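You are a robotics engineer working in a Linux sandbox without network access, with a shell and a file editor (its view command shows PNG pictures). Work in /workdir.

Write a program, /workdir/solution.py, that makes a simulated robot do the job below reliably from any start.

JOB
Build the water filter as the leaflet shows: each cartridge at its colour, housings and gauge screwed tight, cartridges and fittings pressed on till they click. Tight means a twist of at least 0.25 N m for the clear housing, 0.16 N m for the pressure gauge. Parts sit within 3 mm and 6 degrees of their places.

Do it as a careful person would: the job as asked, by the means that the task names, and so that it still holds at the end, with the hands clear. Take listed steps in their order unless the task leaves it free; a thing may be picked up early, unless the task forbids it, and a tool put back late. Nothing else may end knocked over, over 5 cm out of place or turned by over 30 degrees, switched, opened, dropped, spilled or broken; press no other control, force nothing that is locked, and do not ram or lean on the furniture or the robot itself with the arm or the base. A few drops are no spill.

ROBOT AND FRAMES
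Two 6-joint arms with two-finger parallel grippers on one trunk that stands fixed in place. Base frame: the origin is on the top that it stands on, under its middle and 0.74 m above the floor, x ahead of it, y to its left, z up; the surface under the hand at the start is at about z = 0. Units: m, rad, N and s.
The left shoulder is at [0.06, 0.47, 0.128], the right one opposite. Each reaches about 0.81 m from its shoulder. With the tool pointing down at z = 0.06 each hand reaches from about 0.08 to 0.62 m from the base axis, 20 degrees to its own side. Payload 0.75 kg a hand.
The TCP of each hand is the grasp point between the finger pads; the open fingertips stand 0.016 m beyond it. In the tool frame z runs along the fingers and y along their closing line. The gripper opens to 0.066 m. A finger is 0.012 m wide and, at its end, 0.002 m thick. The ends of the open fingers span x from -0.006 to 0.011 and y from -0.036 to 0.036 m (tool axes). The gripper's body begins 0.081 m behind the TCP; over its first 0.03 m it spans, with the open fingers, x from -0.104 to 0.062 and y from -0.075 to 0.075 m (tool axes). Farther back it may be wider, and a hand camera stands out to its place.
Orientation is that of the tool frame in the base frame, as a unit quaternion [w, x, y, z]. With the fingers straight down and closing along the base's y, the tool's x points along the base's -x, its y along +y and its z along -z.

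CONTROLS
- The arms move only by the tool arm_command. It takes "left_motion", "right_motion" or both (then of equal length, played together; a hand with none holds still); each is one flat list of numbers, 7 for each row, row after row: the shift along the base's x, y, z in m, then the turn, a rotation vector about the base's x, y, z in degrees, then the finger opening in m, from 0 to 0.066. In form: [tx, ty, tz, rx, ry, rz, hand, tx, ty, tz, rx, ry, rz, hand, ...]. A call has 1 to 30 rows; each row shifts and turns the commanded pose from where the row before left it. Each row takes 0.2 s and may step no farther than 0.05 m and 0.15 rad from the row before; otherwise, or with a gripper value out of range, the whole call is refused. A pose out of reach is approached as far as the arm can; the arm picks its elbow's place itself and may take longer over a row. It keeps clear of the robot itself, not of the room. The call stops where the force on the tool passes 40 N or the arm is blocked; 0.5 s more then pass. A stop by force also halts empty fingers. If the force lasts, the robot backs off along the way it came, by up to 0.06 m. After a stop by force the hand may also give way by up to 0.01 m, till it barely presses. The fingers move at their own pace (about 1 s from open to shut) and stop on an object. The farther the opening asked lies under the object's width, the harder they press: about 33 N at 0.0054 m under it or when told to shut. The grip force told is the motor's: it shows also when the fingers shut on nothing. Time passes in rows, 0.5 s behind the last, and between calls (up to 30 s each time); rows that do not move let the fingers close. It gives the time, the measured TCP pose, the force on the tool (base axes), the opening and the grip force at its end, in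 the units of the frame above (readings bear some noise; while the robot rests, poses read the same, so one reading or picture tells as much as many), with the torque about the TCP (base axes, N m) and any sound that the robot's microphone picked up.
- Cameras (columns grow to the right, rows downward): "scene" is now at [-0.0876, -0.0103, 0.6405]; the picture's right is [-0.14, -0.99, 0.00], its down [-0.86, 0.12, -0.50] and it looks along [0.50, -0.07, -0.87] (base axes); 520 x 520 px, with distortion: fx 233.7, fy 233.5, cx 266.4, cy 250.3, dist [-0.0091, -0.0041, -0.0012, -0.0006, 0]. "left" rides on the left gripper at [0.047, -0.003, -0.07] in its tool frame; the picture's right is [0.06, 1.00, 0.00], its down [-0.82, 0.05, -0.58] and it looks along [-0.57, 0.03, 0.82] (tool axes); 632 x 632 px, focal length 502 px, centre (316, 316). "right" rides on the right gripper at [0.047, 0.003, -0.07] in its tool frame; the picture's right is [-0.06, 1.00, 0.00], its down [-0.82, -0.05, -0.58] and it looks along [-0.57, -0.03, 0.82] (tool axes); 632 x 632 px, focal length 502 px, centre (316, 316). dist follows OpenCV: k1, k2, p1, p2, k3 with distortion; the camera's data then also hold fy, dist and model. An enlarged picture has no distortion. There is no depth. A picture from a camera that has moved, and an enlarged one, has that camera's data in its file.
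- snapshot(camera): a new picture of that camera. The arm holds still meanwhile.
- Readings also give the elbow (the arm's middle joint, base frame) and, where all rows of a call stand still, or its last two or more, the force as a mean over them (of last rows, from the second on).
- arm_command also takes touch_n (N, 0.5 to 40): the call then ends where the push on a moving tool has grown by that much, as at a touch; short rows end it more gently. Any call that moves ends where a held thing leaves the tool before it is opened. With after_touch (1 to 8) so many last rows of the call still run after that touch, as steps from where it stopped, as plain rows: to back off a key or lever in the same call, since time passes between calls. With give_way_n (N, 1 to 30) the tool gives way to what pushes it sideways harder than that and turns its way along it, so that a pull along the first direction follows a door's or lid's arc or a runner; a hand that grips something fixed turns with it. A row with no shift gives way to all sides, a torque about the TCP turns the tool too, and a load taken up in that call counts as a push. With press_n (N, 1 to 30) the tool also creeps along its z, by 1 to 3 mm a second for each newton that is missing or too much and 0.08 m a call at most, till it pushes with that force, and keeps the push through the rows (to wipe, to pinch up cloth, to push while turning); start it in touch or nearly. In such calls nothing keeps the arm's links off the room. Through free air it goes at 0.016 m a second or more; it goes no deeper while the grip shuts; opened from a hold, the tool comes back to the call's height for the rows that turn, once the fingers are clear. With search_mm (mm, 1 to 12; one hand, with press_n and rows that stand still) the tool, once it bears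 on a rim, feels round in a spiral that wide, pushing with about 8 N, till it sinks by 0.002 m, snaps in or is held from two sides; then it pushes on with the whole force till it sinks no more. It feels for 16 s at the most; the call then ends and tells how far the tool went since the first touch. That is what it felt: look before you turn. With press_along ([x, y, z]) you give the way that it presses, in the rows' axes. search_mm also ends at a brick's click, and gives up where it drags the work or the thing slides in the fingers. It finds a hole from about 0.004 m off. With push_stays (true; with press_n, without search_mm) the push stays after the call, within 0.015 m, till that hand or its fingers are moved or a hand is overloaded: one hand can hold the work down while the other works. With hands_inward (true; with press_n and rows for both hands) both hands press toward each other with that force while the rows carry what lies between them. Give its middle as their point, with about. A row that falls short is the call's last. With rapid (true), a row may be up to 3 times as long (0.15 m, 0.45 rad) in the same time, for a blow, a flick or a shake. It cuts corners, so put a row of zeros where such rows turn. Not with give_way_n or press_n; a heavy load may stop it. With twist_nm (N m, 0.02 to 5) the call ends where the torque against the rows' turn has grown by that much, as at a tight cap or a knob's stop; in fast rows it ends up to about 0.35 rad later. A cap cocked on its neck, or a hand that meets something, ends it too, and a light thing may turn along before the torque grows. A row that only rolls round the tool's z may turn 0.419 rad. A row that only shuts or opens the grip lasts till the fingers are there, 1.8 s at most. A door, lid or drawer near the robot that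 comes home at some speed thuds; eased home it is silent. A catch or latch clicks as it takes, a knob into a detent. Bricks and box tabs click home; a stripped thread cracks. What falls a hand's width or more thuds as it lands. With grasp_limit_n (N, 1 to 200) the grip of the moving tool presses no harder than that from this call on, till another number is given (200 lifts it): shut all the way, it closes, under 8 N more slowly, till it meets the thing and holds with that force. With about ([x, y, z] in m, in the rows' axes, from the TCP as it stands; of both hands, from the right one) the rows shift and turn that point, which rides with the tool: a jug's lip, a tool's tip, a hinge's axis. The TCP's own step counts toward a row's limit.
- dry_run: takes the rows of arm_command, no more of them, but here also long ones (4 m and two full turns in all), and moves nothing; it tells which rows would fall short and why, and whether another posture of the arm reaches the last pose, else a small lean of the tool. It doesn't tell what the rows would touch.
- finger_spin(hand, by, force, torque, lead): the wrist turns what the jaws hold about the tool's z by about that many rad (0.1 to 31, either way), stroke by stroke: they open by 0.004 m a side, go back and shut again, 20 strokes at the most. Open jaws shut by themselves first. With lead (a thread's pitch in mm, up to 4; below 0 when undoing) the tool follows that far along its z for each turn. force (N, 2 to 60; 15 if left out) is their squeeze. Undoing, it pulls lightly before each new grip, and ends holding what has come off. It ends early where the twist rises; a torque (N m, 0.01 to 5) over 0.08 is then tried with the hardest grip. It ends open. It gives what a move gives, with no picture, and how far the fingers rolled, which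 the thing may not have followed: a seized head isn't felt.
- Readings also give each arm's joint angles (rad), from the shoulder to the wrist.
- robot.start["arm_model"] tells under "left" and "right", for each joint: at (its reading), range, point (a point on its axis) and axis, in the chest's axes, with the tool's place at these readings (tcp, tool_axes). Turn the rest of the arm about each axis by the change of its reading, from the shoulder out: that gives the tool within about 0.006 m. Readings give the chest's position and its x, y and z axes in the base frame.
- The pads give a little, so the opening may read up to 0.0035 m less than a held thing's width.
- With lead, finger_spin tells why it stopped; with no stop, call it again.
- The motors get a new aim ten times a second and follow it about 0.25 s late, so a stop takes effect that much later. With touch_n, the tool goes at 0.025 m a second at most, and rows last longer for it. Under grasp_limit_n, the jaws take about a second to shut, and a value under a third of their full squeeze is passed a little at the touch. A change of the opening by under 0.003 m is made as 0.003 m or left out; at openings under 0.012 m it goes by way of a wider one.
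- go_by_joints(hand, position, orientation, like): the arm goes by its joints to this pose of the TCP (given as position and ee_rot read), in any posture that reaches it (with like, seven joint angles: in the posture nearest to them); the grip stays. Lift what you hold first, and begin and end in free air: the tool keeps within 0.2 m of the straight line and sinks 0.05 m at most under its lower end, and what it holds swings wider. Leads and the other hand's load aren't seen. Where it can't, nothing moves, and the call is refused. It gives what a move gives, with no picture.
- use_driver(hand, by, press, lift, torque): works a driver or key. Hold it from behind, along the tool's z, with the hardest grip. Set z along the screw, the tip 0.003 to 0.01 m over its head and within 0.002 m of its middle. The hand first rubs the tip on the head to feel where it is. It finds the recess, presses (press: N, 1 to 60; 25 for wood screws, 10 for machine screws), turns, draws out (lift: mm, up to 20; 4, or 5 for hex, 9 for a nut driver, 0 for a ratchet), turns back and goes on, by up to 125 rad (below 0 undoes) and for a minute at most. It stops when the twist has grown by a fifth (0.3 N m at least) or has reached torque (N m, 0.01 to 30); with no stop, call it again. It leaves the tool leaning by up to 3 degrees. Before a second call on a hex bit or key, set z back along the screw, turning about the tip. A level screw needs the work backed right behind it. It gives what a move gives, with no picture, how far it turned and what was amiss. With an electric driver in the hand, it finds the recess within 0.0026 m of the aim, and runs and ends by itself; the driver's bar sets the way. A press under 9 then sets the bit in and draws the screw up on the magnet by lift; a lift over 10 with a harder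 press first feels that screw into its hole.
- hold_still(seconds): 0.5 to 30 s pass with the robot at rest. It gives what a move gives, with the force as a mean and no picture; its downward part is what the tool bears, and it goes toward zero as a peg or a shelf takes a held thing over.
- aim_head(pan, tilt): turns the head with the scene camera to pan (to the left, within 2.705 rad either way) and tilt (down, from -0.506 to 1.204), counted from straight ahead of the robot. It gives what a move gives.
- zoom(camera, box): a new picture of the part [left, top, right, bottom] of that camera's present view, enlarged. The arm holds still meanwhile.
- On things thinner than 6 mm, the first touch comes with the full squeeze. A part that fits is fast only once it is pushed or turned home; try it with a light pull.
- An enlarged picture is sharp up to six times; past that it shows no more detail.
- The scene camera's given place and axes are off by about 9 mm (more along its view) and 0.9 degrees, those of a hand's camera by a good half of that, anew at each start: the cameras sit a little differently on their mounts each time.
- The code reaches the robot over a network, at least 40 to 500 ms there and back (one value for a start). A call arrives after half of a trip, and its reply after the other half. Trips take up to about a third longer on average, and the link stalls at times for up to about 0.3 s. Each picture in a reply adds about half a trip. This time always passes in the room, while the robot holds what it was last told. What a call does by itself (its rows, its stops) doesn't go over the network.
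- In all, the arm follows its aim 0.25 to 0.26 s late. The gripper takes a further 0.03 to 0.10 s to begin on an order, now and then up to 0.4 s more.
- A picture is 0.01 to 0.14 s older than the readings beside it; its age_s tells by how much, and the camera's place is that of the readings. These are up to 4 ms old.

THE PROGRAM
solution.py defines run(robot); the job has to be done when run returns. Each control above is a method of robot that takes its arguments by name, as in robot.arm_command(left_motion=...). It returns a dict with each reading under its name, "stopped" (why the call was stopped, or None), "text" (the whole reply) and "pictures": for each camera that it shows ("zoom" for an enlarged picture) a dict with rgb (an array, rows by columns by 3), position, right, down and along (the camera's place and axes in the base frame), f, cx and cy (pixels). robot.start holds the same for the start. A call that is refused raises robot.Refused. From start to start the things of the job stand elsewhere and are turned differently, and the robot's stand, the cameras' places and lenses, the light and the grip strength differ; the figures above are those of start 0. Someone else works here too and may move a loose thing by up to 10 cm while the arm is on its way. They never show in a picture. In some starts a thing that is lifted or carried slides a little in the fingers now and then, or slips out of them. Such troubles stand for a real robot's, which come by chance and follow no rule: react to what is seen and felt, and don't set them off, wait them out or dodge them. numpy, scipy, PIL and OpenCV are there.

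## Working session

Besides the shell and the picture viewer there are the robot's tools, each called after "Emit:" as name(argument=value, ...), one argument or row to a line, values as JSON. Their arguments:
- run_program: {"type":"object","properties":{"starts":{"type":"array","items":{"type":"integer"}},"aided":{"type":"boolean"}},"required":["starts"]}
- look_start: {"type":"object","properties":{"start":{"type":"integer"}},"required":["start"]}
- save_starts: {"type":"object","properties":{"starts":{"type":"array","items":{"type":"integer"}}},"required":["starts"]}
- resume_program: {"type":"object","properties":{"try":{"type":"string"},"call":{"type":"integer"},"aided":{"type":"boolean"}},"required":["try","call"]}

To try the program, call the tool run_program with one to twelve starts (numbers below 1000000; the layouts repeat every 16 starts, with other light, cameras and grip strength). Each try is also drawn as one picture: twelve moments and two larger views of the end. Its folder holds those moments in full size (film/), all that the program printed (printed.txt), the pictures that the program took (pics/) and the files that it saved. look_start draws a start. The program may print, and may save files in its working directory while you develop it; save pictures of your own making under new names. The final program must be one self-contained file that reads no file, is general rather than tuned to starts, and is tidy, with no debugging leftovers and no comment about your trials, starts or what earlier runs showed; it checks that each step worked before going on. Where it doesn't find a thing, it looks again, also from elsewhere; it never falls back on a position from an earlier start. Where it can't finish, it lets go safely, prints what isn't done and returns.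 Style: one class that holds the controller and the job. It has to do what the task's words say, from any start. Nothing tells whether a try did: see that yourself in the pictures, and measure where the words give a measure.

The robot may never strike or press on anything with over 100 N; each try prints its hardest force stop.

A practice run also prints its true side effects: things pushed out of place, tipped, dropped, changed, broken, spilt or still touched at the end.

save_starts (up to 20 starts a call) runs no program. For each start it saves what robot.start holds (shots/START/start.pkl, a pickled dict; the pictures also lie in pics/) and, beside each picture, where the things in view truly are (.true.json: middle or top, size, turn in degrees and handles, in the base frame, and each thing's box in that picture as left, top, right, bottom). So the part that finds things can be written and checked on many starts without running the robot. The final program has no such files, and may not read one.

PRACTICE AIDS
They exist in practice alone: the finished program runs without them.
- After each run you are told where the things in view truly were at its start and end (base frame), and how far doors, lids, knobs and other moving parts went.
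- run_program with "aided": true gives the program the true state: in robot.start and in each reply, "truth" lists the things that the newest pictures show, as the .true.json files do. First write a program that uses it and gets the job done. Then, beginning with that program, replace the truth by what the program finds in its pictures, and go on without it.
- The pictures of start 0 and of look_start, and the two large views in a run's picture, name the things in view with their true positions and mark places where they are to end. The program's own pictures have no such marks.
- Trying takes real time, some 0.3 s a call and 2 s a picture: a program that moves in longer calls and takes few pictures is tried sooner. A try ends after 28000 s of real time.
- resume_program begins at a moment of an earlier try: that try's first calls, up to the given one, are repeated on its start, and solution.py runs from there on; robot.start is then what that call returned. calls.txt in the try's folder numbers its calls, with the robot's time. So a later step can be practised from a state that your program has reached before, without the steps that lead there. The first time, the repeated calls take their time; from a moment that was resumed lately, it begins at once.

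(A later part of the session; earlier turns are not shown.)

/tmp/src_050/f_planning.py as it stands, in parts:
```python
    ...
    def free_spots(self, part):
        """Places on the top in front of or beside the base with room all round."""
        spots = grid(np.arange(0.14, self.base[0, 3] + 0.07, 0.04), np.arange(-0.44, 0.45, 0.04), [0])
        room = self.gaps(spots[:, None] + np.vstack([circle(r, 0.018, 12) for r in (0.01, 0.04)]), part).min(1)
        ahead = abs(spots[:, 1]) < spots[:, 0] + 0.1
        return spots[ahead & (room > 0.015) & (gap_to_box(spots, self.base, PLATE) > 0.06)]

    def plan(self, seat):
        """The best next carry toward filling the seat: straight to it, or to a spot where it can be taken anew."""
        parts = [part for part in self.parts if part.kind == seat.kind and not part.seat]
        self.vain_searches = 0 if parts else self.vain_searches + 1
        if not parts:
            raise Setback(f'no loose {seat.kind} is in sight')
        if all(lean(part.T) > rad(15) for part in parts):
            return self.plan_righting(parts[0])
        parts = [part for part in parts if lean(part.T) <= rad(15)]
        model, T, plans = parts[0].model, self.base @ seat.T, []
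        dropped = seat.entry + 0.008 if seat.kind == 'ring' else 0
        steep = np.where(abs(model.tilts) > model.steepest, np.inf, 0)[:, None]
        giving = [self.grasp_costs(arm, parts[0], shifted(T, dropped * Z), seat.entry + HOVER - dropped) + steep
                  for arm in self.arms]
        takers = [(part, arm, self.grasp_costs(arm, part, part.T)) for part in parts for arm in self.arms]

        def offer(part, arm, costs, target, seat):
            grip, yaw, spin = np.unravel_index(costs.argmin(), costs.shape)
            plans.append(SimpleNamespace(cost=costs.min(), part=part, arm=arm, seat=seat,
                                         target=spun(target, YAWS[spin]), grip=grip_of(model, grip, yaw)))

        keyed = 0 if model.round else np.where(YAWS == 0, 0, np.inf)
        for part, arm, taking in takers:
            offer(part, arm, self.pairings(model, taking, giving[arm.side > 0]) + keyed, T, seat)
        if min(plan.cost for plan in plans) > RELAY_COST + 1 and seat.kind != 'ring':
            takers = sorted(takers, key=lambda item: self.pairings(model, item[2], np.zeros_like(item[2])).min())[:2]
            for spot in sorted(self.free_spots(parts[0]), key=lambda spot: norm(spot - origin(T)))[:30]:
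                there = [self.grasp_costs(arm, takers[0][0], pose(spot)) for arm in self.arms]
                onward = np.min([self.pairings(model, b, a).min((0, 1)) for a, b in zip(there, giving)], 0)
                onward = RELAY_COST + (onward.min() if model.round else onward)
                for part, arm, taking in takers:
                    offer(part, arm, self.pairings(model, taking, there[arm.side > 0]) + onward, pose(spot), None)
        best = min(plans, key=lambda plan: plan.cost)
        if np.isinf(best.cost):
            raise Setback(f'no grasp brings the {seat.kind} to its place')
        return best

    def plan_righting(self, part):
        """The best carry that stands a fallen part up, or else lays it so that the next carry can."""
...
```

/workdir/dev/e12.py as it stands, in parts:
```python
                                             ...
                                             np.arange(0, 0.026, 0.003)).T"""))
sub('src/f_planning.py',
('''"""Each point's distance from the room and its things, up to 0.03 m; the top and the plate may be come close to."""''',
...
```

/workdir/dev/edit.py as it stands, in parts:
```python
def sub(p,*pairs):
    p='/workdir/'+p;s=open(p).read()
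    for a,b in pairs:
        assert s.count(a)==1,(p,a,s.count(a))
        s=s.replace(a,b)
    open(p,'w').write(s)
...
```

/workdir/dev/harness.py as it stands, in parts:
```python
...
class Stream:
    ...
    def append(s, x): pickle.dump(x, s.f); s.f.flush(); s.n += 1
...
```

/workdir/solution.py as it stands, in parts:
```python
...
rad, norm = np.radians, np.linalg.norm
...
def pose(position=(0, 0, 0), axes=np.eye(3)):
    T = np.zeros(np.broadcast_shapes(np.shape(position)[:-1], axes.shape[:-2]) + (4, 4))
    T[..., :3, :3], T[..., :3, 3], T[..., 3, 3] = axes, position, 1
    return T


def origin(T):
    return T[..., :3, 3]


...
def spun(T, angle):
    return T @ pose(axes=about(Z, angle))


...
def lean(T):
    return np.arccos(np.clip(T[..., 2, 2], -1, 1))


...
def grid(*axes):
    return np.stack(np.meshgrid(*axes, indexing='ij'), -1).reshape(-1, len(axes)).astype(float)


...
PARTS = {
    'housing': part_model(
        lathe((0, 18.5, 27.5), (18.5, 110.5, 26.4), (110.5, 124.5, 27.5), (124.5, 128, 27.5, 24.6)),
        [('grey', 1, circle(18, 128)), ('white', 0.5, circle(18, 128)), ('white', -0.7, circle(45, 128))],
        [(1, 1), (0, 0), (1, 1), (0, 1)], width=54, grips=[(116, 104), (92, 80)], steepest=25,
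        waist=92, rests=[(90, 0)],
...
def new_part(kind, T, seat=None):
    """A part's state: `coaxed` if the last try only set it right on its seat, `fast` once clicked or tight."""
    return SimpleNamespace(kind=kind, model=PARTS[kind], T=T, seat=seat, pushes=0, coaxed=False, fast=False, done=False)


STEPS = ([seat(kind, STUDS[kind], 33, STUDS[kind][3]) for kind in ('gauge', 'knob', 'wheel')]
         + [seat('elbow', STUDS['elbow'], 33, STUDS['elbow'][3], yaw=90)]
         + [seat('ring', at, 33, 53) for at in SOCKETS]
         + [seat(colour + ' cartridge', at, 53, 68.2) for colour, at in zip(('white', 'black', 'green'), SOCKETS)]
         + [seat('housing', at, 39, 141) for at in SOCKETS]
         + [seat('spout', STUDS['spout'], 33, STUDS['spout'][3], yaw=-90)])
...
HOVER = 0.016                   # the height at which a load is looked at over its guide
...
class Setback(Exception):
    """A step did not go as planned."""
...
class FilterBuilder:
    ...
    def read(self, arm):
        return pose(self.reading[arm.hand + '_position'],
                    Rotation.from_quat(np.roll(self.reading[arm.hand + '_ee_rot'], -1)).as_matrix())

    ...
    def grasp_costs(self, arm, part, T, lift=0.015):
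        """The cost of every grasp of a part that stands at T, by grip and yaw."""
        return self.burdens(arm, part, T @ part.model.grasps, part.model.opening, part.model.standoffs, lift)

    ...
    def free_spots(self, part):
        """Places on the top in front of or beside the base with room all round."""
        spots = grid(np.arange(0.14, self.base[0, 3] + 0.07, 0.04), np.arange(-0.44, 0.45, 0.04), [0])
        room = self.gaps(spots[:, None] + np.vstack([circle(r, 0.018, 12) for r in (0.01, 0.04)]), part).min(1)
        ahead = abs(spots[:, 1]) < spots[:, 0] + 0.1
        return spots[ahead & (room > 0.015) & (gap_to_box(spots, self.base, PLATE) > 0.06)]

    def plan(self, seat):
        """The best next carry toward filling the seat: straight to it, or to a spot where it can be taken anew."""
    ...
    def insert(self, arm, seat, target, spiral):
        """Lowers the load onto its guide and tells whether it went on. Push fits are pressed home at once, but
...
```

Emit:
run_program(
  starts=[240,241,242,243,244,245,246,247,248,251],
)

```text
start 240: the program ran to its end; ended at 1642 s after 853 calls; force stops 0; side effects: none; picture: runs/050_start240/film.png
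truly, at the start (base frame, m): red seal ring middle [0.487, 0.001, 0.015], turned -79.0 degrees; red seal ring middle [0.501, -0.07, 0.015], turned -79.0 degrees; red seal ring middle [0.514, -0.141, 0.015], turned -79.0 degrees; white cartridge middle [0.298, 0.215, 0.044], turned 166.0 degrees; clear housing middle [0.238, -0.279, 0.064], turned -127.0 degrees; black cartridge middle [0.246, 0.097, 0.044], turned -93.0 degrees; clear housing middle [0.384, -0.32, 0.064], turned -69.0 degrees; green cartridge middle [0.456, 0.182, 0.044], turned 101.0 degrees; clear housing middle [0.516, -0.246, 0.064], turned 97.0 degrees; inlet elbow middle [0.174, 0.29, 0.018], turned 120.0 degrees; blue knob middle [0.492, -0.335, 0.014], turned -11.0 degrees; swan neck spout middle [0.294, -0.445, 0.07], turned 174.0 degrees; yellow month wheel middle [0.174, 0.22, 0.007], turned -121.0 degrees; pressure gauge middle [0.354, 0.334, 0.017], turned -21.0 degrees; filter base middle [0.365, -0.05, 0.035], turned -90.0 degrees; ring rest middle [0.501, -0.07, 0.006], turned -79.0 degrees
truly, at the end (base frame, m): red seal ring middle [0.382, -0.132, 0.036], turned -64.0 degrees; red seal ring middle [0.384, 0.032, 0.036], turned -65.0 degrees; red seal ring middle [0.383, -0.051, 0.036], turned -70.0 degrees; white cartridge middle [0.384, 0.031, 0.097], turned 150.0 degrees; clear housing middle [0.383, -0.051, 0.103], turned 57.0 degrees; black cartridge middle [0.383, -0.051, 0.097], turned -94.0 degrees; clear housing middle [0.383, 0.031, 0.103], turned -166.0 degrees; green cartridge middle [0.382, -0.133, 0.097], turned 36.0 degrees; clear housing middle [0.382, -0.133, 0.103], turned -68.0 degrees; inlet elbow middle [0.399, 0.115, 0.051], turned -90.0 degrees;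 blue knob middle [0.324, -0.202, 0.047], turned 14.0 degrees; swan neck spout middle [0.397, -0.235, 0.104], turned -90.0 degrees; yellow month wheel middle [0.317, -0.05, 0.04], turned -102.0 degrees; pressure gauge middle [0.326, 0.102, 0.05], turned -43.0 degrees; foot gasket middle [0.265, -0.61, 0.014], turned -90.0 degrees; slip ring middle [0.265, -0.68, 0.016], turned -90.0 degrees
knob: the knob is not where it was
The filter is built.

start 241: the program ran to its end; ended at 1679 s after 868 calls; force stops 0; side effects: none; picture: runs/050_start241/film.png
truly, at the start (base frame, m): red seal ring middle [0.475, 0.054, 0.015], turned -75.0 degrees; red seal ring middle [0.494, -0.015, 0.015], turned -75.0 degrees; red seal ring middle [0.513, -0.085, 0.015], turned -75.0 degrees; white cartridge middle [0.212, 0.302, 0.044], turned 68.0 degrees; clear housing middle [0.225, -0.388, 0.064], turned -47.0 degrees; black cartridge middle [0.164, 0.109, 0.044], turned -165.0 degrees; clear housing middle [0.237, -0.268, 0.064], turned -133.0 degrees; green cartridge middle [0.385, 0.249, 0.044], turned 101.0 degrees; clear housing middle [0.454, -0.22, 0.064], turned 11.0 degrees; inlet elbow middle [0.085, 0.193, 0.018], turned 46.0 degrees; blue knob middle [0.126, -0.218, 0.014], turned 171.0 degrees; swan neck spout middle [0.452, -0.369, 0.07], turned 27.0 degrees; yellow month wheel middle [0.325, 0.267, 0.007], turned 88.0 degrees; pressure gauge middle [0.367, 0.37, 0.017], turned 90.0 degrees; scrap tray middle [0.405, -0.64, 0.011], turned -90.0 degrees; valve cartridge middle [0.305, -0.67, 0.03], turned -90.0 degrees
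truly, at the end (base frame, m): red seal ring middle [0.333, 0.002, 0.036], turned -19.0 degrees; red seal ring middle [0.334, -0.079, 0.036], turned -60.0 degrees; red seal ring middle [0.333, 0.085, 0.036], turned -64.0 degrees; white cartridge middle [0.333, 0.084, 0.097], turned 55.0 degrees; clear housing middle [0.333, 0.084, 0.103], turned -165.0 degrees; black cartridge middle [0.333, 0.002, 0.097], turned -52.0 degrees; clear housing middle [0.333, 0.002, 0.103], turned 50.0 degrees; green cartridge middle [0.334, -0.08, 0.097], turned 75.0 degrees; clear housing middle [0.334, -0.08, 0.103], turned -151.0 degrees; inlet elbow middle [0.347, 0.168, 0.051], turned -90.0 degrees; blue knob middle [0.276, -0.15, 0.047], turned 158.0 degrees; swan neck spout middle [0.35, -0.181, 0.104], turned -89.0 degrees; yellow month wheel middle [0.267, 0.002, 0.04], turned 86.0 degrees; pressure gauge middle [0.274, 0.154, 0.05], turned 52.0 degrees; foot gasket middle [0.215, -0.56, 0.014], turned -90.0 degrees; foot flange middle [0.305, -0.58, 0.006], turned -90.0 degrees
spout: the right arm stopped: stopped in row 4 (right hand): the held thing left the tool; the commanded pose is now the measured one
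spout: the fingers did not get round the spout
The filter is built.

start 242: the program ran to its end; ended at 1704 s after 809 calls; force stops 0; side effects: none; picture: runs/050_start242/film.png
truly, at the start (base frame, m): red seal ring middle [0.449, -0.014, 0.015], turned -78.0 degrees; red seal ring middle [0.464, -0.084, 0.015], turned -78.0 degrees; red seal ring middle [0.479, -0.155, 0.015], turned -78.0 degrees; white cartridge middle [0.213, 0.296, 0.044], turned 139.0 degrees; clear housing middle [0.116, -0.274, 0.064], turned 18.0 degrees; black cartridge middle [0.095, 0.18, 0.044], turned -46.0 degrees; clear housing middle [0.295, -0.295, 0.064], turned -19.0 degrees; green cartridge middle [0.31, 0.26, 0.044], turned -154.0 degrees; clear housing middle [0.438, -0.252, 0.064], turned 136.0 degrees; inlet elbow middle [0.394, 0.263, 0.018], turned 179.0 degrees; blue knob middle [0.375, -0.394, 0.014], turned 100.0 degrees; swan neck spout middle [0.085, -0.098, 0.07], turned 148.0 degrees; yellow month wheel middle [0.132, 0.044, 0.007], turned 42.0 degrees; pressure gauge middle [0.422, 0.429, 0.017], turned -165.0 degrees; filter base middle [0.315, 0.0, 0.035], turned -90.0 degrees; leaflet middle [0.579, 0.32, 0.133], turned -90.0 degrees
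truly, at the end (base frame, m): red seal ring middle [0.333, 0.083, 0.036], turned -123.0 degrees; red seal ring middle [0.332, -0.081, 0.036], turned -69.0 degrees; red seal ring middle [0.333, 0.001, 0.036], turned -32.0 degrees; white cartridge middle [0.333, 0.083, 0.097], turned 124.0 degrees; clear housing middle [0.333, 0.083, 0.103], turned -175.0 degrees; black cartridge middle [0.333, 0.001, 0.097], turned -16.0 degrees; clear housing middle [0.333, 0.001, 0.103], turned 162.0 degrees; green cartridge middle [0.333, -0.081, 0.097], turned -174.0 degrees; clear housing middle [0.333, -0.081, 0.103], turned -24.0 degrees; inlet elbow middle [0.348, 0.167, 0.051], turned -90.0 degrees; blue knob middle [0.274, -0.151, 0.047], turned 141.0 degrees; swan neck spout middle [0.347, -0.183, 0.104], turned -90.0 degrees; yellow month wheel middle [0.267, 0.001, 0.04], turned -15.0 degrees; pressure gauge middle [0.275, 0.153, 0.05], turned 139.0 degrees; foot gasket middle [0.215, -0.56, 0.014], turned -90.0 degrees; foot flange middle [0.305, -0.58, 0.006], turned -90.0 degrees
The filter is built.

start 243: the program ran to its end; ended at 2131 s after 941 calls; force stops 0; side effects: none; picture: runs/050_start243/film.png
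truly, at the start (base frame, m): red seal ring middle [0.481, 0.057, 0.015], turned -75.0 degrees; red seal ring middle [0.5, -0.013, 0.015], turned -75.0 degrees; red seal ring middle [0.519, -0.082, 0.015], turned -75.0 degrees; white cartridge middle [0.353, 0.248, 0.044], turned -25.0 degrees; clear housing middle [0.223, -0.364, 0.064], turned 161.0 degrees; black cartridge middle [0.19, 0.16, 0.044], turned -118.0 degrees; clear housing middle [0.256, -0.252, 0.064], turned -148.0 degrees; green cartridge middle [0.435, 0.226, 0.044], turned -99.0 degrees; clear housing middle [0.501, -0.202, 0.064], turned -30.0 degrees; inlet elbow middle [0.247, 0.423, 0.018], turned 104.0 degrees; blue knob middle [0.118, 0.036, 0.014], turned 105.0 degrees; swan neck spout middle [0.112, -0.166, 0.07], turned 138.0 degrees; yellow month wheel middle [0.177, 0.234, 0.007], turned 157.0 degrees; pressure gauge middle [0.283, 0.326, 0.017], turned 55.0 degrees; scrap tray middle [0.405, -0.64, 0.011], turned -90.0 degrees; valve cartridge middle [0.305, -0.67, 0.03], turned -90.0 degrees
truly, at the end (base frame, m): red seal ring middle [0.335, -0.001, 0.036], turned -18.0 degrees; red seal ring middle [0.334, 0.081, 0.036], turned -53.0 degrees; red seal ring middle [0.334, -0.083, 0.036], turned -84.0 degrees; white cartridge middle [0.335, 0.081, 0.098], turned -36.0 degrees; clear housing middle [0.334, -0.083, 0.103], turned 8.0 degrees; black cartridge middle [0.334, -0.001, 0.097], turned -119.0 degrees; clear housing middle [0.335, 0.081, 0.103], turned 51.0 degrees; green cartridge middle [0.334, -0.083, 0.097], turned -149.0 degrees; clear housing middle [0.334, -0.001, 0.103], turned 156.0 degrees; inlet elbow middle [0.35, 0.165, 0.051], turned -90.0 degrees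; blue knob middle [0.276, -0.153, 0.047], turned 111.0 degrees; swan neck spout middle [0.349, -0.184, 0.104], turned -91.0 degrees; yellow month wheel middle [0.268, -0.001, 0.04], turned -169.0 degrees; pressure gauge middle [0.277, 0.151, 0.05], turned 68.0 degrees; foot gasket middle [0.215, -0.56, 0.014], turned -90.0 degrees; foot flange middle [0.305, -0.58, 0.006], turned -90.0 degrees
gauge: the gauge is not where it was
spout: the spout does not go onto its seat
The filter is built.

start 244: the program ran to its end; ended at 1817 s after 859 calls; force stops 0; side effects: none; picture: runs/050_start244/film.png
truly, at the start (base frame, m): red seal ring middle [0.54, -0.013, 0.015], turned -93.0 degrees; red seal ring middle [0.536, -0.085, 0.015], turned -93.0 degrees; red seal ring middle [0.531, -0.157, 0.015], turned -93.0 degrees; white cartridge middle [0.332, 0.273, 0.044], turned -148.0 degrees; clear housing middle [0.207, -0.241, 0.064], turned -25.0 degrees; black cartridge middle [0.256, 0.207, 0.044], turned -44.0 degrees; clear housing middle [0.26, -0.343, 0.064], turned -61.0 degrees; green cartridge middle [0.445, 0.196, 0.044], turned 124.0 degrees; clear housing middle [0.498, -0.248, 0.064], turned -87.0 degrees; inlet elbow middle [0.207, 0.397, 0.018], turned -48.0 degrees; blue knob middle [0.425, -0.465, 0.014], turned -32.0 degrees; swan neck spout middle [0.393, -0.311, 0.07], turned 117.0 degrees; yellow month wheel middle [0.185, 0.296, 0.007], turned -155.0 degrees; pressure gauge middle [0.48, 0.384, 0.017], turned -107.0 degrees; filter base middle [0.365, -0.05, 0.035], turned -90.0 degrees; ring rest middle [0.536, -0.085, 0.006], turned -93.0 degrees
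truly, at the end (base frame, m): red seal ring middle [0.382, -0.133, 0.036], turned -71.0 degrees; red seal ring middle [0.383, -0.051, 0.036], turned -176.0 degrees; red seal ring middle [0.384, 0.031, 0.036], turned -50.0 degrees; white cartridge middle [0.384, 0.031, 0.097], turned -164.0 degrees; clear housing middle [0.382, -0.133, 0.103], turned 142.0 degrees; black cartridge middle [0.383, -0.051, 0.097], turned -91.0 degrees; clear housing middle [0.384, 0.031, 0.103], turned 171.0 degrees; green cartridge middle [0.382, -0.133, 0.097], turned 57.0 degrees; clear housing middle [0.383, -0.051, 0.103], turned 109.0 degrees; inlet elbow middle [0.4, 0.114, 0.051], turned -91.0 degrees; blue knob middle [0.323, -0.202, 0.047], turned -6.0 degrees; swan neck spout middle [0.396, -0.235, 0.104], turned -90.0 degrees; yellow month wheel middle [0.317, -0.05, 0.04], turned -147.0 degrees; pressure gauge middle [0.327, 0.102, 0.05], turned -154.0 degrees; foot gasket middle [0.265, -0.61, 0.014], turned -90.0 degrees; slip ring middle [0.265, -0.68, 0.016], turned -90.0 degrees
The filter is built.

start 245: the program ran to its end; ended at 1897 s after 815 calls; force stops 0; side effects: none; picture: runs/050_start245/film.png
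truly, at the start (base frame, m): red seal ring middle [0.491, -0.039, 0.015], turned -97.0 degrees; red seal ring middle [0.482, -0.11, 0.015], turned -97.0 degrees; red seal ring middle [0.474, -0.182, 0.015], turned -97.0 degrees; white cartridge middle [0.282, 0.247, 0.044], turned -64.0 degrees; clear housing middle [0.168, -0.224, 0.064], turned 137.0 degrees; black cartridge middle [0.148, 0.065, 0.044], turned 117.0 degrees; clear housing middle [0.145, -0.328, 0.064], turned -67.0 degrees; green cartridge middle [0.388, 0.203, 0.044], turned -13.0 degrees; clear housing middle [0.296, -0.302, 0.064], turned 119.0 degrees; inlet elbow middle [0.285, 0.335, 0.018], turned 44.0 degrees; blue knob middle [0.347, -0.445, 0.014], turned 109.0 degrees; swan neck spout middle [0.55, -0.307, 0.07], turned -6.0 degrees; yellow month wheel middle [0.165, 0.281, 0.007], turned -91.0 degrees; pressure gauge middle [0.425, 0.392, 0.017], turned -137.0 degrees; filter base middle [0.315, -0.05, 0.035], turned -90.0 degrees; leaflet middle [0.579, 0.27, 0.133], turned -90.0 degrees
truly, at the end (base frame, m): red seal ring middle [0.333, -0.132, 0.036], turned -64.0 degrees; red seal ring middle [0.333, -0.05, 0.036], turned -85.0 degrees; red seal ring middle [0.334, 0.032, 0.036], turned -20.0 degrees; white cartridge middle [0.334, 0.033, 0.097], turned -86.0 degrees; clear housing middle [0.333, -0.049, 0.103], turned -55.0 degrees; black cartridge middle [0.333, -0.049, 0.098], turned 88.0 degrees; clear housing middle [0.333, -0.131, 0.103], turned 83.0 degrees; green cartridge middle [0.333, -0.131, 0.097], turned -81.0 degrees; clear housing middle [0.334, 0.033, 0.103], turned -64.0 degrees; inlet elbow middle [0.349, 0.116, 0.051], turned -93.0 degrees; blue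 knob middle [0.275, -0.201, 0.047], turned 170.0 degrees; swan neck spout middle [0.348, -0.233, 0.104], turned -90.0 degrees; yellow month wheel middle [0.267, -0.049, 0.04], turned -60.0 degrees; pressure gauge middle [0.276, 0.103, 0.05], turned 171.0 degrees; foot gasket middle [0.215, -0.61, 0.014], turned -90.0 degrees; foot flange middle [0.305, -0.63, 0.006], turned -90.0 degrees
The filter is built.

start 246: the program ran to its end; ended at 1382 s after 717 calls; force stops 0; side effects: none; picture: runs/050_start246/film.png
truly, at the start (base frame, m): red seal ring middle [0.431, 0.017, 0.015], turned -105.0 degrees; red seal ring middle [0.412, -0.053, 0.015], turned -105.0 degrees; red seal ring middle [0.394, -0.123, 0.015], turned -105.0 degrees; white cartridge middle [0.299, 0.266, 0.044], turned -119.0 degrees; clear housing middle [0.039, -0.102, 0.064], turned -45.0 degrees; black cartridge middle [0.089, 0.335, 0.044], turned 94.0 degrees; clear housing middle [0.176, -0.282, 0.064], turned -113.0 degrees; green cartridge middle [0.393, 0.15, 0.044], turned -103.0 degrees; clear housing middle [0.371, -0.254, 0.064], turned 32.0 degrees; inlet elbow middle [0.087, 0.207, 0.018], turned 96.0 degrees; blue knob middle [0.212, -0.464, 0.014], turned -13.0 degrees; swan neck spout middle [0.485, -0.295, 0.07], turned -150.0 degrees; yellow month wheel middle [0.185, 0.424, 0.007], turned -115.0 degrees; pressure gauge middle [0.314, 0.341, 0.017], turned -64.0 degrees; filter base middle [0.265, 0.0, 0.035], turned -90.0 degrees; ring rest middle [0.412, -0.053, 0.006], turned -105.0 degrees
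truly, at the end (base frame, m): red seal ring middle [0.283, 0.084, 0.036], turned -49.0 degrees; red seal ring middle [0.283, -0.081, 0.036], turned -101.0 degrees; red seal ring middle [0.284, 0.001, 0.036], turned -86.0 degrees; white cartridge middle [0.284, 0.084, 0.097], turned -142.0 degrees; clear housing middle [0.12, 0.159, 0.028], turned -24.0 degrees; black cartridge middle [0.284, 0.002, 0.097], turned 16.0 degrees; clear housing middle [0.284, 0.002, 0.103], turned 64.0 degrees; green cartridge middle [0.284, -0.08, 0.097], turned -120.0 degrees; clear housing middle [0.371, -0.254, 0.064], turned 32.0 degrees; inlet elbow middle [0.298, 0.167, 0.051], turned -90.0 degrees; blue knob middle [0.226, -0.151, 0.047], turned 46.0 degrees; swan neck spout middle [0.485, -0.295, 0.07], turned -150.0 degrees; yellow month wheel middle [0.218, 0.001, 0.04], turned -127.0 degrees; pressure gauge middle [0.225, 0.153, 0.05], turned -56.0 degrees; foot flange middle [0.255, -0.58, 0.006], turned -90.0 degrees; foot gasket middle [0.165, -0.56, 0.014], turned -90.0 degrees
housing: the housing does not lie in the fingers as it should
housing: the left arm stopped: stopped in row 6 (left hand): the held thing left the tool; the commanded pose is now the measured one
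housing: no grasp brings the housing to its place
housing: no grasp brings the housing to its place
housing: no grasp brings the housing to its place
housing: no grasp brings the housing to its place
housing: no grasp brings the housing to its place
housing: no grasp brings the housing to its place
housing: no grasp brings the housing to its place
housing: no grasp brings the housing to its place
housing: no grasp brings the housing to its place
housing: no grasp brings the housing to its place
housing: no grasp brings the housing to its place
housing: no grasp brings the housing to its place
housing: no grasp brings the housing to its place
housing: no grasp brings the housing to its place
housing: no grasp brings the housing to its place
housing: no grasp brings the housing to its place
housing: no grasp brings the housing to its place
Not done: housing, housing, spout

start 247: the program ran to its end; ended at 1607 s after 843 calls; force stops 0; side effects: none; picture: runs/050_start247/film.png
truly, at the start (base frame, m): red seal ring middle [0.482, 0.043, 0.015], turned -90.0 degrees; red seal ring middle [0.482, -0.029, 0.015], turned -90.0 degrees; red seal ring middle [0.482, -0.101, 0.015], turned -90.0 degrees; white cartridge middle [0.386, 0.256, 0.044], turned 96.0 degrees; clear housing middle [0.067, -0.17, 0.064], turned -167.0 degrees; black cartridge middle [0.194, 0.232, 0.044], turned 80.0 degrees; clear housing middle [0.282, -0.254, 0.064], turned -178.0 degrees; green cartridge middle [0.447, 0.228, 0.044], turned -76.0 degrees; clear housing middle [0.571, -0.271, 0.064], turned 163.0 degrees; inlet elbow middle [0.196, -0.065, 0.018], turned -77.0 degrees; blue knob middle [0.276, -0.377, 0.014], turned -57.0 degrees; swan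 neck spout middle [0.18, -0.258, 0.07], turned 66.0 degrees; yellow month wheel middle [0.31, 0.304, 0.007], turned 106.0 degrees; pressure gauge middle [0.452, 0.368, 0.017], turned -48.0 degrees; filter base middle [0.365, 0.0, 0.035], turned -90.0 degrees; ring rest middle [0.482, -0.029, 0.006], turned -90.0 degrees
truly, at the end (base frame, m): red seal ring middle [0.38, 0.083, 0.036], turned -128.0 degrees; red seal ring middle [0.381, -0.081, 0.036], turned -56.0 degrees; red seal ring middle [0.38, 0.0, 0.036], turned -107.0 degrees; white cartridge middle [0.38, 0.083, 0.097], turned 87.0 degrees; clear housing middle [0.381, 0.001, 0.103], turned -22.0 degrees; black cartridge middle [0.381, 0.001, 0.097], turned 91.0 degrees; clear housing middle [0.38, 0.083, 0.103], turned 62.0 degrees; green cartridge middle [0.381, -0.081, 0.097], turned -144.0 degrees; clear housing middle [0.381, -0.081, 0.103], turned -95.0 degrees; inlet elbow middle [0.394, 0.167, 0.051], turned -88.0 degrees; blue knob middle [0.324, -0.152, 0.047], turned -41.0 degrees; swan neck spout middle [0.397, -0.183, 0.104], turned -91.0 degrees; yellow month wheel middle [0.315, 0.0, 0.04], turned 116.0 degrees; pressure gauge middle [0.322, 0.152, 0.05], turned -79.0 degrees; foot gasket middle [0.265, -0.56, 0.014], turned -90.0 degrees; slip ring middle [0.265, -0.63, 0.016], turned -90.0 degrees
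The filter is built.

start 248: the program ran to its end; ended at 1938 s after 899 calls; force stops 0; side effects: none; picture: runs/050_start248/film.png
truly, at the start (base frame, m): red seal ring middle [0.489, 0.043, 0.015], turned -89.0 degrees; red seal ring middle [0.491, -0.029, 0.015], turned -89.0 degrees; red seal ring middle [0.493, -0.101, 0.015], turned -89.0 degrees; white cartridge middle [0.295, 0.228, 0.044], turned -104.0 degrees; clear housing middle [0.171, -0.351, 0.064], turned -7.0 degrees; black cartridge middle [0.147, 0.099, 0.044], turned 134.0 degrees; clear housing middle [0.309, -0.286, 0.064], turned -81.0 degrees; green cartridge middle [0.372, 0.279, 0.044], turned -161.0 degrees; clear housing middle [0.396, -0.286, 0.064], turned -94.0 degrees; inlet elbow middle [0.231, 0.198, 0.018], turned 12.0 degrees; blue knob middle [0.252, -0.125, 0.014], turned 103.0 degrees; swan neck spout middle [0.329, -0.421, 0.07], turned -170.0 degrees; yellow month wheel middle [0.48, 0.451, 0.007], turned -94.0 degrees; pressure gauge middle [0.413, 0.352, 0.017], turned 85.0 degrees; valve cartridge middle [0.355, -0.67, 0.03], turned -90.0 degrees; foot flange middle [0.355, -0.58, 0.006], turned -90.0 degrees
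truly, at the end (base frame, m): red seal ring middle [0.381, 0.083, 0.036], turned -125.0 degrees; red seal ring middle [0.383, -0.081, 0.036], turned -51.0 degrees; red seal ring middle [0.382, 0.002, 0.036], turned -106.0 degrees; white cartridge middle [0.381, 0.083, 0.098], turned -104.0 degrees; clear housing middle [0.381, 0.083, 0.103], turned -170.0 degrees; black cartridge middle [0.382, 0.001, 0.097], turned 162.0 degrees; clear housing middle [0.383, -0.081, 0.103], turned 100.0 degrees; green cartridge middle [0.383, -0.081, 0.097], turned 125.0 degrees; clear housing middle [0.382, 0.001, 0.103], turned 111.0 degrees; inlet elbow middle [0.394, 0.167, 0.051], turned -87.0 degrees; blue knob middle [0.326, -0.152, 0.047], turned 125.0 degrees; swan neck spout middle [0.399, -0.182, 0.104], turned -90.0 degrees; yellow month wheel middle [0.316, 0.0, 0.04], turned -92.0 degrees; pressure gauge middle [0.322, 0.152, 0.05], turned 23.0 degrees; foot gasket middle [0.265, -0.56, 0.014], turned -90.0 degrees; slip ring middle [0.265, -0.63, 0.016], turned -90.0 degrees
The filter is built.

start 251: the program ran to its end; ended at 1863 s after 874 calls; force stops 0; side effects: none; picture: runs/050_start251/film.png
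truly, at the start (base frame, m): red seal ring middle [0.527, 0.011, 0.015], turned -91.0 degrees; red seal ring middle [0.525, -0.061, 0.015], turned -91.0 degrees; red seal ring middle [0.524, -0.133, 0.015], turned -91.0 degrees; white cartridge middle [0.289, 0.22, 0.044], turned -16.0 degrees; clear housing middle [0.209, -0.325, 0.064], turned -99.0 degrees; black cartridge middle [0.14, 0.141, 0.044], turned -6.0 degrees; clear housing middle [0.414, -0.325, 0.064], turned -124.0 degrees; green cartridge middle [0.429, 0.205, 0.044], turned -105.0 degrees; clear housing middle [0.524, -0.224, 0.064], turned -164.0 degrees; inlet elbow middle [0.37, 0.363, 0.018], turned -85.0 degrees; blue knob middle [0.309, -0.444, 0.014], turned 18.0 degrees; swan neck spout middle [0.166, -0.061, 0.07], turned -138.0 degrees; yellow month wheel middle [0.158, 0.356, 0.007], turned 166.0 degrees; pressure gauge middle [0.374, 0.274, 0.017], turned -60.0 degrees; filter base middle [0.365, -0.05, 0.035], turned -90.0 degrees; leaflet middle [0.608, 0.284, 0.133], turned -91.0 degrees
truly, at the end (base frame, m): red seal ring middle [0.383, -0.133, 0.036], turned -77.0 degrees; red seal ring middle [0.383, -0.051, 0.036], turned -176.0 degrees; red seal ring middle [0.383, 0.032, 0.036], turned -95.0 degrees; white cartridge middle [0.384, 0.031, 0.097], turned -93.0 degrees; clear housing middle [0.384, 0.031, 0.103], turned 166.0 degrees; black cartridge middle [0.383, -0.05, 0.097], turned -37.0 degrees; clear housing middle [0.383, -0.133, 0.103], turned 51.0 degrees; green cartridge middle [0.383, -0.133, 0.097], turned -172.0 degrees; clear housing middle [0.383, -0.051, 0.103], turned 29.0 degrees; inlet elbow middle [0.399, 0.115, 0.051], turned -89.0 degrees;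 blue knob middle [0.325, -0.202, 0.047], turned 51.0 degrees; swan neck spout middle [0.398, -0.234, 0.104], turned -90.0 degrees; yellow month wheel middle [0.317, -0.05, 0.04], turned 5.0 degrees; pressure gauge middle [0.326, 0.102, 0.05], turned -92.0 degrees; foot gasket middle [0.265, -0.61, 0.014], turned -90.0 degrees; slip ring middle [0.265, -0.68, 0.016], turned -90.0 degrees
ring: the ring is not in the fingers
The filter is built.
```

```bash
cd /workdir; cp solution.py /tmp/solution_050.py; cat > dev/t110.py <<'E'
import sys,time; sys.path.insert(0,'/workdir/dev')
import glob
exec(''.join(open(f).read() for f in sorted(glob.glob('/workdir/src/*.py'))))
np.set_printoptions(precision=3,suppress=True,linewidth=150)
def make():
    st=dict(left_position=[.24,.5,.27],left_ee_rot=[0,0,1,0],right_position=[.24,-.5,.27],right_ee_rot=[0,0,1,0])
    b=FilterBuilder(SimpleNamespace(start=st)); b.base=pose([.265,0,0]); b.leaflet=pose([.44,.11,0])
    for i,s in enumerate(STEPS[:10]+[STEPS[11]]):
        p=new_part(s.kind,b.base@s.T,s); p.done=True; b.parts.append(p)
    b.parts.append(new_part('housing',pose([.371,-.254,0])))
    b.parts.append(new_part('spout',spun(pose([.485+.022,-.295+.013,0]),rad(-150))))
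    return b
if __name__=='__main__':
  for yaw in (-24,66,156,246,None):
    b=make()
    if yaw is not None: b.parts.append(new_part('housing',spun(pose([.12,.159,0]),rad(yaw))@PARTS['housing'].rests[1]))
    for seat in (STEPS[10],STEPS[12]):
        t=time.time()
        try: p=b.plan(seat); print(yaw,seat.T[1,3],p.arm.hand,round(p.cost,1),bool(p.seat),p.target[:3,3],origin(p.part.T),round(time.time()-t,1))
        except Setback as e: print(yaw,seat.T[1,3],e)
  b=make(); part=b.parts[-2]; seat=STEPS[10]; T=b.base@seat.T
  print([ (a.hand, b.grasp_costs(a,part,T,seat.entry+HOVER).min(), b.grasp_costs(a,part,part.T).min()) for a in b.arms])
  sp=sorted(b.free_spots(part),key=lambda s:norm(s-origin(T)))
  for s in sp[:45]: print(s[:2],[round(float(b.grasp_costs(a,part,pose(s)).min()),1) for a in b.arms])
E
python dev/t110.py; tail -75 runs/050_start246/calls.txt | head -5
```

```text
-24 0.082 right 11.3 False [0.14 0.24 0.  ] [ 0.371 -0.254  0.   ] 4.9
-24 -0.082 right 0.0 True [ 0.285 -0.082  0.039] [ 0.371 -0.254  0.   ] 0.4
66 0.082 no grasp brings the housing to its place
66 -0.082 right 0.0 True [ 0.285 -0.082  0.039] [ 0.371 -0.254  0.   ] 0.4
156 0.082 right 11.3 False [0.14 0.24 0.  ] [ 0.371 -0.254  0.   ] 5.1
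156 -0.082 right 0.0 True [ 0.285 -0.082  0.039] [ 0.371 -0.254  0.   ] 0.5
246 0.082 no grasp brings the housing to its place
246 -0.082 right 0.0 True [ 0.285 -0.082  0.039] [ 0.371 -0.254  0.   ] 0.5
None 0.082 right 11.3 False [0.14 0.24 0.  ] [ 0.371 -0.254  0.   ] 6.7
None -0.082 right 0.0 True [ 0.285 -0.082  0.039] [ 0.371 -0.254  0.   ] 0.4
[('left', np.float64(0.0012544901820644128), np.float64(inf)), ('right', np.float64(0.010601584455532971), np.float64(0.00025061856643903986))]
[0.3  0.28] [0.0, inf]
[0.26 0.28] [0.0, inf]
[0.22 0.28] [0.0, inf]
[0.14 0.24] [0.0, 0.2]
[0.18 0.28] [0.0, inf]
[0.3  0.32] [0.0, inf]
[0.26 0.32] [0.0, inf]
[0.22 0.32] [0.0, inf]
[0.3  0.36] [0.0, inf]
[0.26 0.36] [0.0, inf]
[0.3 0.4] [0.0, inf]
[ 0.3  -0.28] [inf, 0.0]
[ 0.26 -0.28] [inf, 0.0]
[ 0.22 -0.28] [inf, 0.0]
[ 0.3  -0.32] [inf, 0.0]
[ 0.26 -0.32] [inf, 0.0]
[ 0.3  -0.36] [inf, 0.0]
643 1242.9 s arm_command
644 1244.4 s arm_command
645 1246.0 s arm_command
646 1251.5 s arm_command
647 1251.6 s zoom
```

View /workdir/runs/050_start246/film.png

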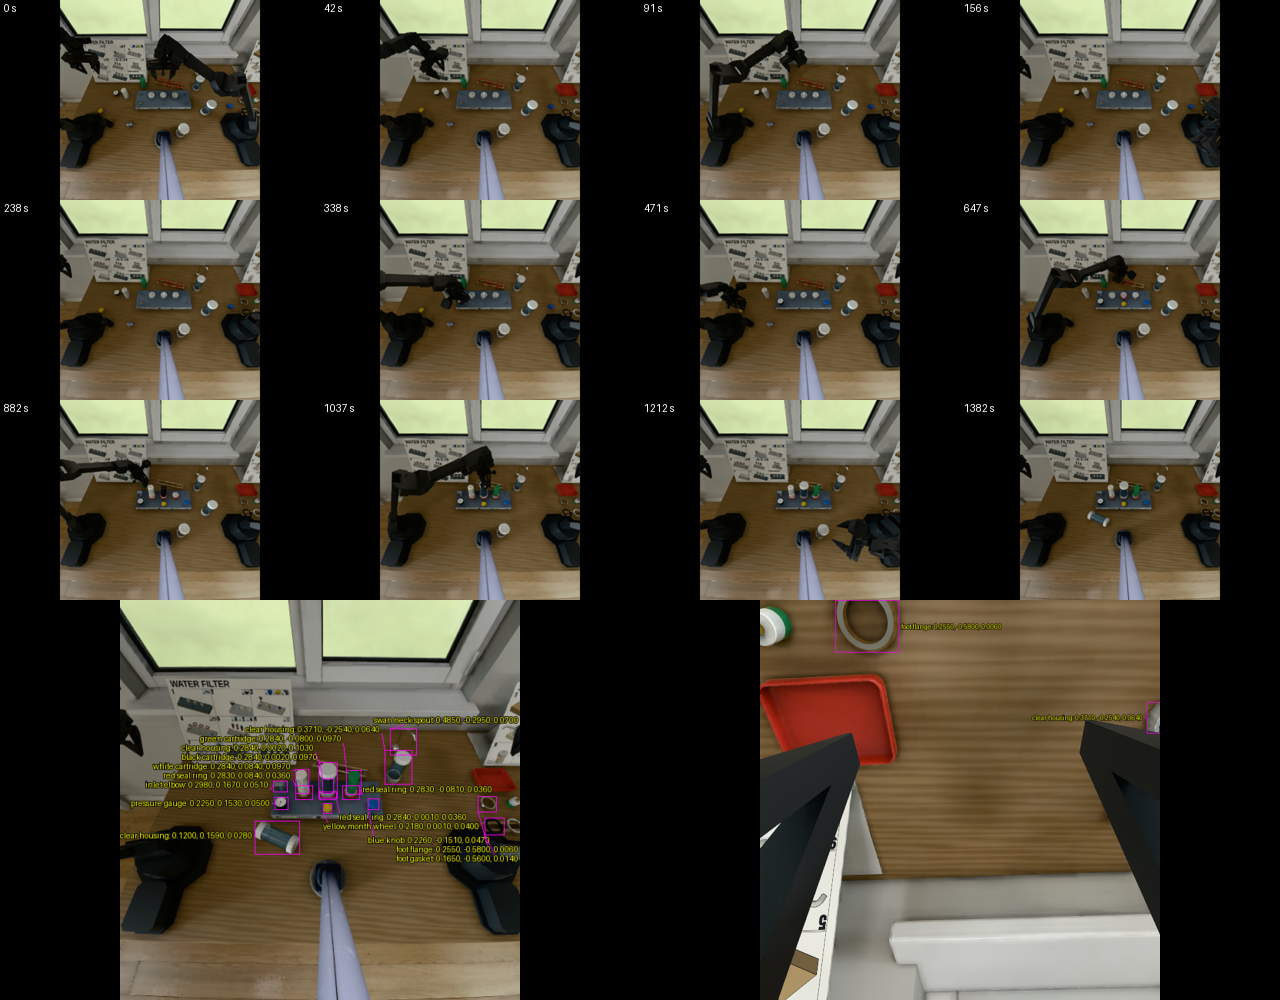

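```bash
cd /workdir; python - <<'E'
import sys; sys.path.insert(0,'dev')
from edit import sub
sub('src/f_planning.py',
 ("spots = grid(np.arange(0.14, self.base[0, 3] + 0.07, 0.04)","spots = grid(np.arange(0.1, self.base[0, 3] + 0.07, 0.04)"),
 ('''        """The best next carry toward filling the seat: straight to it, or to a spot where it can be taken anew."""
        parts = [part for part in self.parts if part.kind == seat.kind and not part.seat]
        self.vain_searches = 0 if parts else self.vain_searches + 1
        if not parts:
            raise Setback(f'no loose {seat.kind} is in sight')
        if all(lean(part.T) > rad(15) for part in parts):
            return self.plan_righting(parts[0])
        parts = [part for part in parts if lean(part.T) <= rad(15)]
        model, T, plans''','''        """The next carry toward filling the seat: of a standing part if one will do, or else of a fallen one."""
        parts = [part for part in self.parts if part.kind == seat.kind and not part.seat]
        self.vain_searches = 0 if parts else self.vain_searches + 1
        standing = [part for part in parts if lean(part.T) <= rad(15)]
        fallen = [part for part in parts if lean(part.T) > rad(15)]
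        if standing and np.isfinite((best := self.plan_carry(seat, standing)).cost):
            return best
        if fallen:
            return self.plan_righting(fallen[0])
        raise Setback(f'no grasp brings the {seat.kind} to its place' if parts else f'no loose {seat.kind} is in sight')

    def plan_carry(self, seat, parts):
        """The best carry of one of these parts: straight to the seat, or to a spot where it can be taken anew."""
        model, T, plans'''),
 ('''            for spot in sorted(self.free_spots(parts[0]), key=lambda spot: norm(spot - origin(T)))[:30]:
''','''            for rank, spot in enumerate(sorted(self.free_spots(parts[0]), key=lambda spot: norm(spot - origin(T)))):
                if rank >= 30 and any(np.isfinite(plan.cost) for plan in plans):
                    break
'''),
 ('''        best = min(plans, key=lambda plan: plan.cost)
        if np.isinf(best.cost):
            raise Setback(f'no grasp brings the {seat.kind} to its place')
        return best
''','''        return min(plans, key=lambda plan: plan.cost)
'''))
E
awk 'length>120{print FILENAME": "FNR}' src/*.py; cat src/*.py > solution.py; python dev/names.py solution.py; cat >> dev/t110.py <<'E'
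  for yaw in (66,246):
    b=make(); f=new_part('housing',spun(pose([.12,.159,0]),rad(yaw))@PARTS['housing'].rests[1]); b.parts.append(f)
    p=b.plan_righting(f); print('righting',p.arm.hand,round(p.cost,1),p.target[:3,3],np.degrees(lean(p.target)).round())
    f.T=pose(p.target[:3,3]*[1,1,0]); p=b.plan(STEPS[10]); print('  then',p.arm.hand,round(p.cost,1),bool(p.seat))
E
timeout 200 python dev/t110.py
```

```text
-24 0.082 right 3.1 False [0.1  0.04 0.  ] [ 0.371 -0.254  0.   ] 15.5
-24 -0.082 right 0.0 True [ 0.285 -0.082  0.039] [ 0.371 -0.254  0.   ] 0.8
66 0.082 right 3.1 False [0.1  0.04 0.  ] [ 0.371 -0.254  0.   ] 9.3
66 -0.082 right 0.0 True [ 0.285 -0.082  0.039] [ 0.371 -0.254  0.   ] 0.7
156 0.082 right 3.1 False [0.1  0.04 0.  ] [ 0.371 -0.254  0.   ] 8.8
156 -0.082 right 0.0 True [ 0.285 -0.082  0.039] [ 0.371 -0.254  0.   ] 0.4
246 0.082 right 3.1 False [0.1  0.04 0.  ] [ 0.371 -0.254  0.   ] 8.1
246 -0.082 right 0.0 True [ 0.285 -0.082  0.039] [ 0.371 -0.254  0.   ] 0.6
None 0.082 right 3.1 False [0.1  0.04 0.  ] [ 0.371 -0.254  0.   ] 11.0
None -0.082 right 0.0 True [ 0.285 -0.082  0.039] [ 0.371 -0.254  0.   ] 0.8
[('left', np.float64(0.0012544901820644128), np.float64(inf)), ('right', np.float64(0.010601584455532971), np.float64(0.00025061856643903986))]
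[0.1  0.08] [0.0, 0.0]
[0.1  0.12] [0.0, 0.0]
[0.1  0.04] [0.0, 0.0]
[0.3  0.28] [0.0, inf]
[0.26 0.28] [0.0, inf]
[0.1  0.16] [0.0, 0.0]
[0.22 0.28] [0.0, inf]
[0.14 0.24] [0.0, 0.2]
[0.1 0.2] [0.0, 0.0]
[ 0.1  -0.04] [0.0, 0.0]
[0.18 0.28] [0.0, inf]
[0.3  0.32] [0.0, inf]
[0.26 0.32] [0.0, inf]
[ 0.1  -0.08] [0.0, 0.0]
[0.22 0.32] [0.0, inf]
[ 0.1  -0.12] [0.0, 0.0]
[0.3  0.36] [0.0, inf]
[0.26 0.36] [0.0, inf]
[ 0.1  -0.16] [0.0, 0.0]
[0.3 0.4] [0.0, inf]
[ 0.3  -0.28] [inf, 0.0]
[ 0.26 -0.28] [inf, 0.0]
[ 0.22 -0.28] [inf, 0.0]
[ 0.3  -0.32] [inf, 0.0]
[ 0.26 -0.32] [inf, 0.0]
[ 0.3  -0.36] [inf, 0.0]
righting left 1.7 [0.1  0.08 0.  ] 0.0
  then left 0.0 True
righting left 14.6 [0.054 0.2   0.027] 90.0
  then left 0.0 True
```

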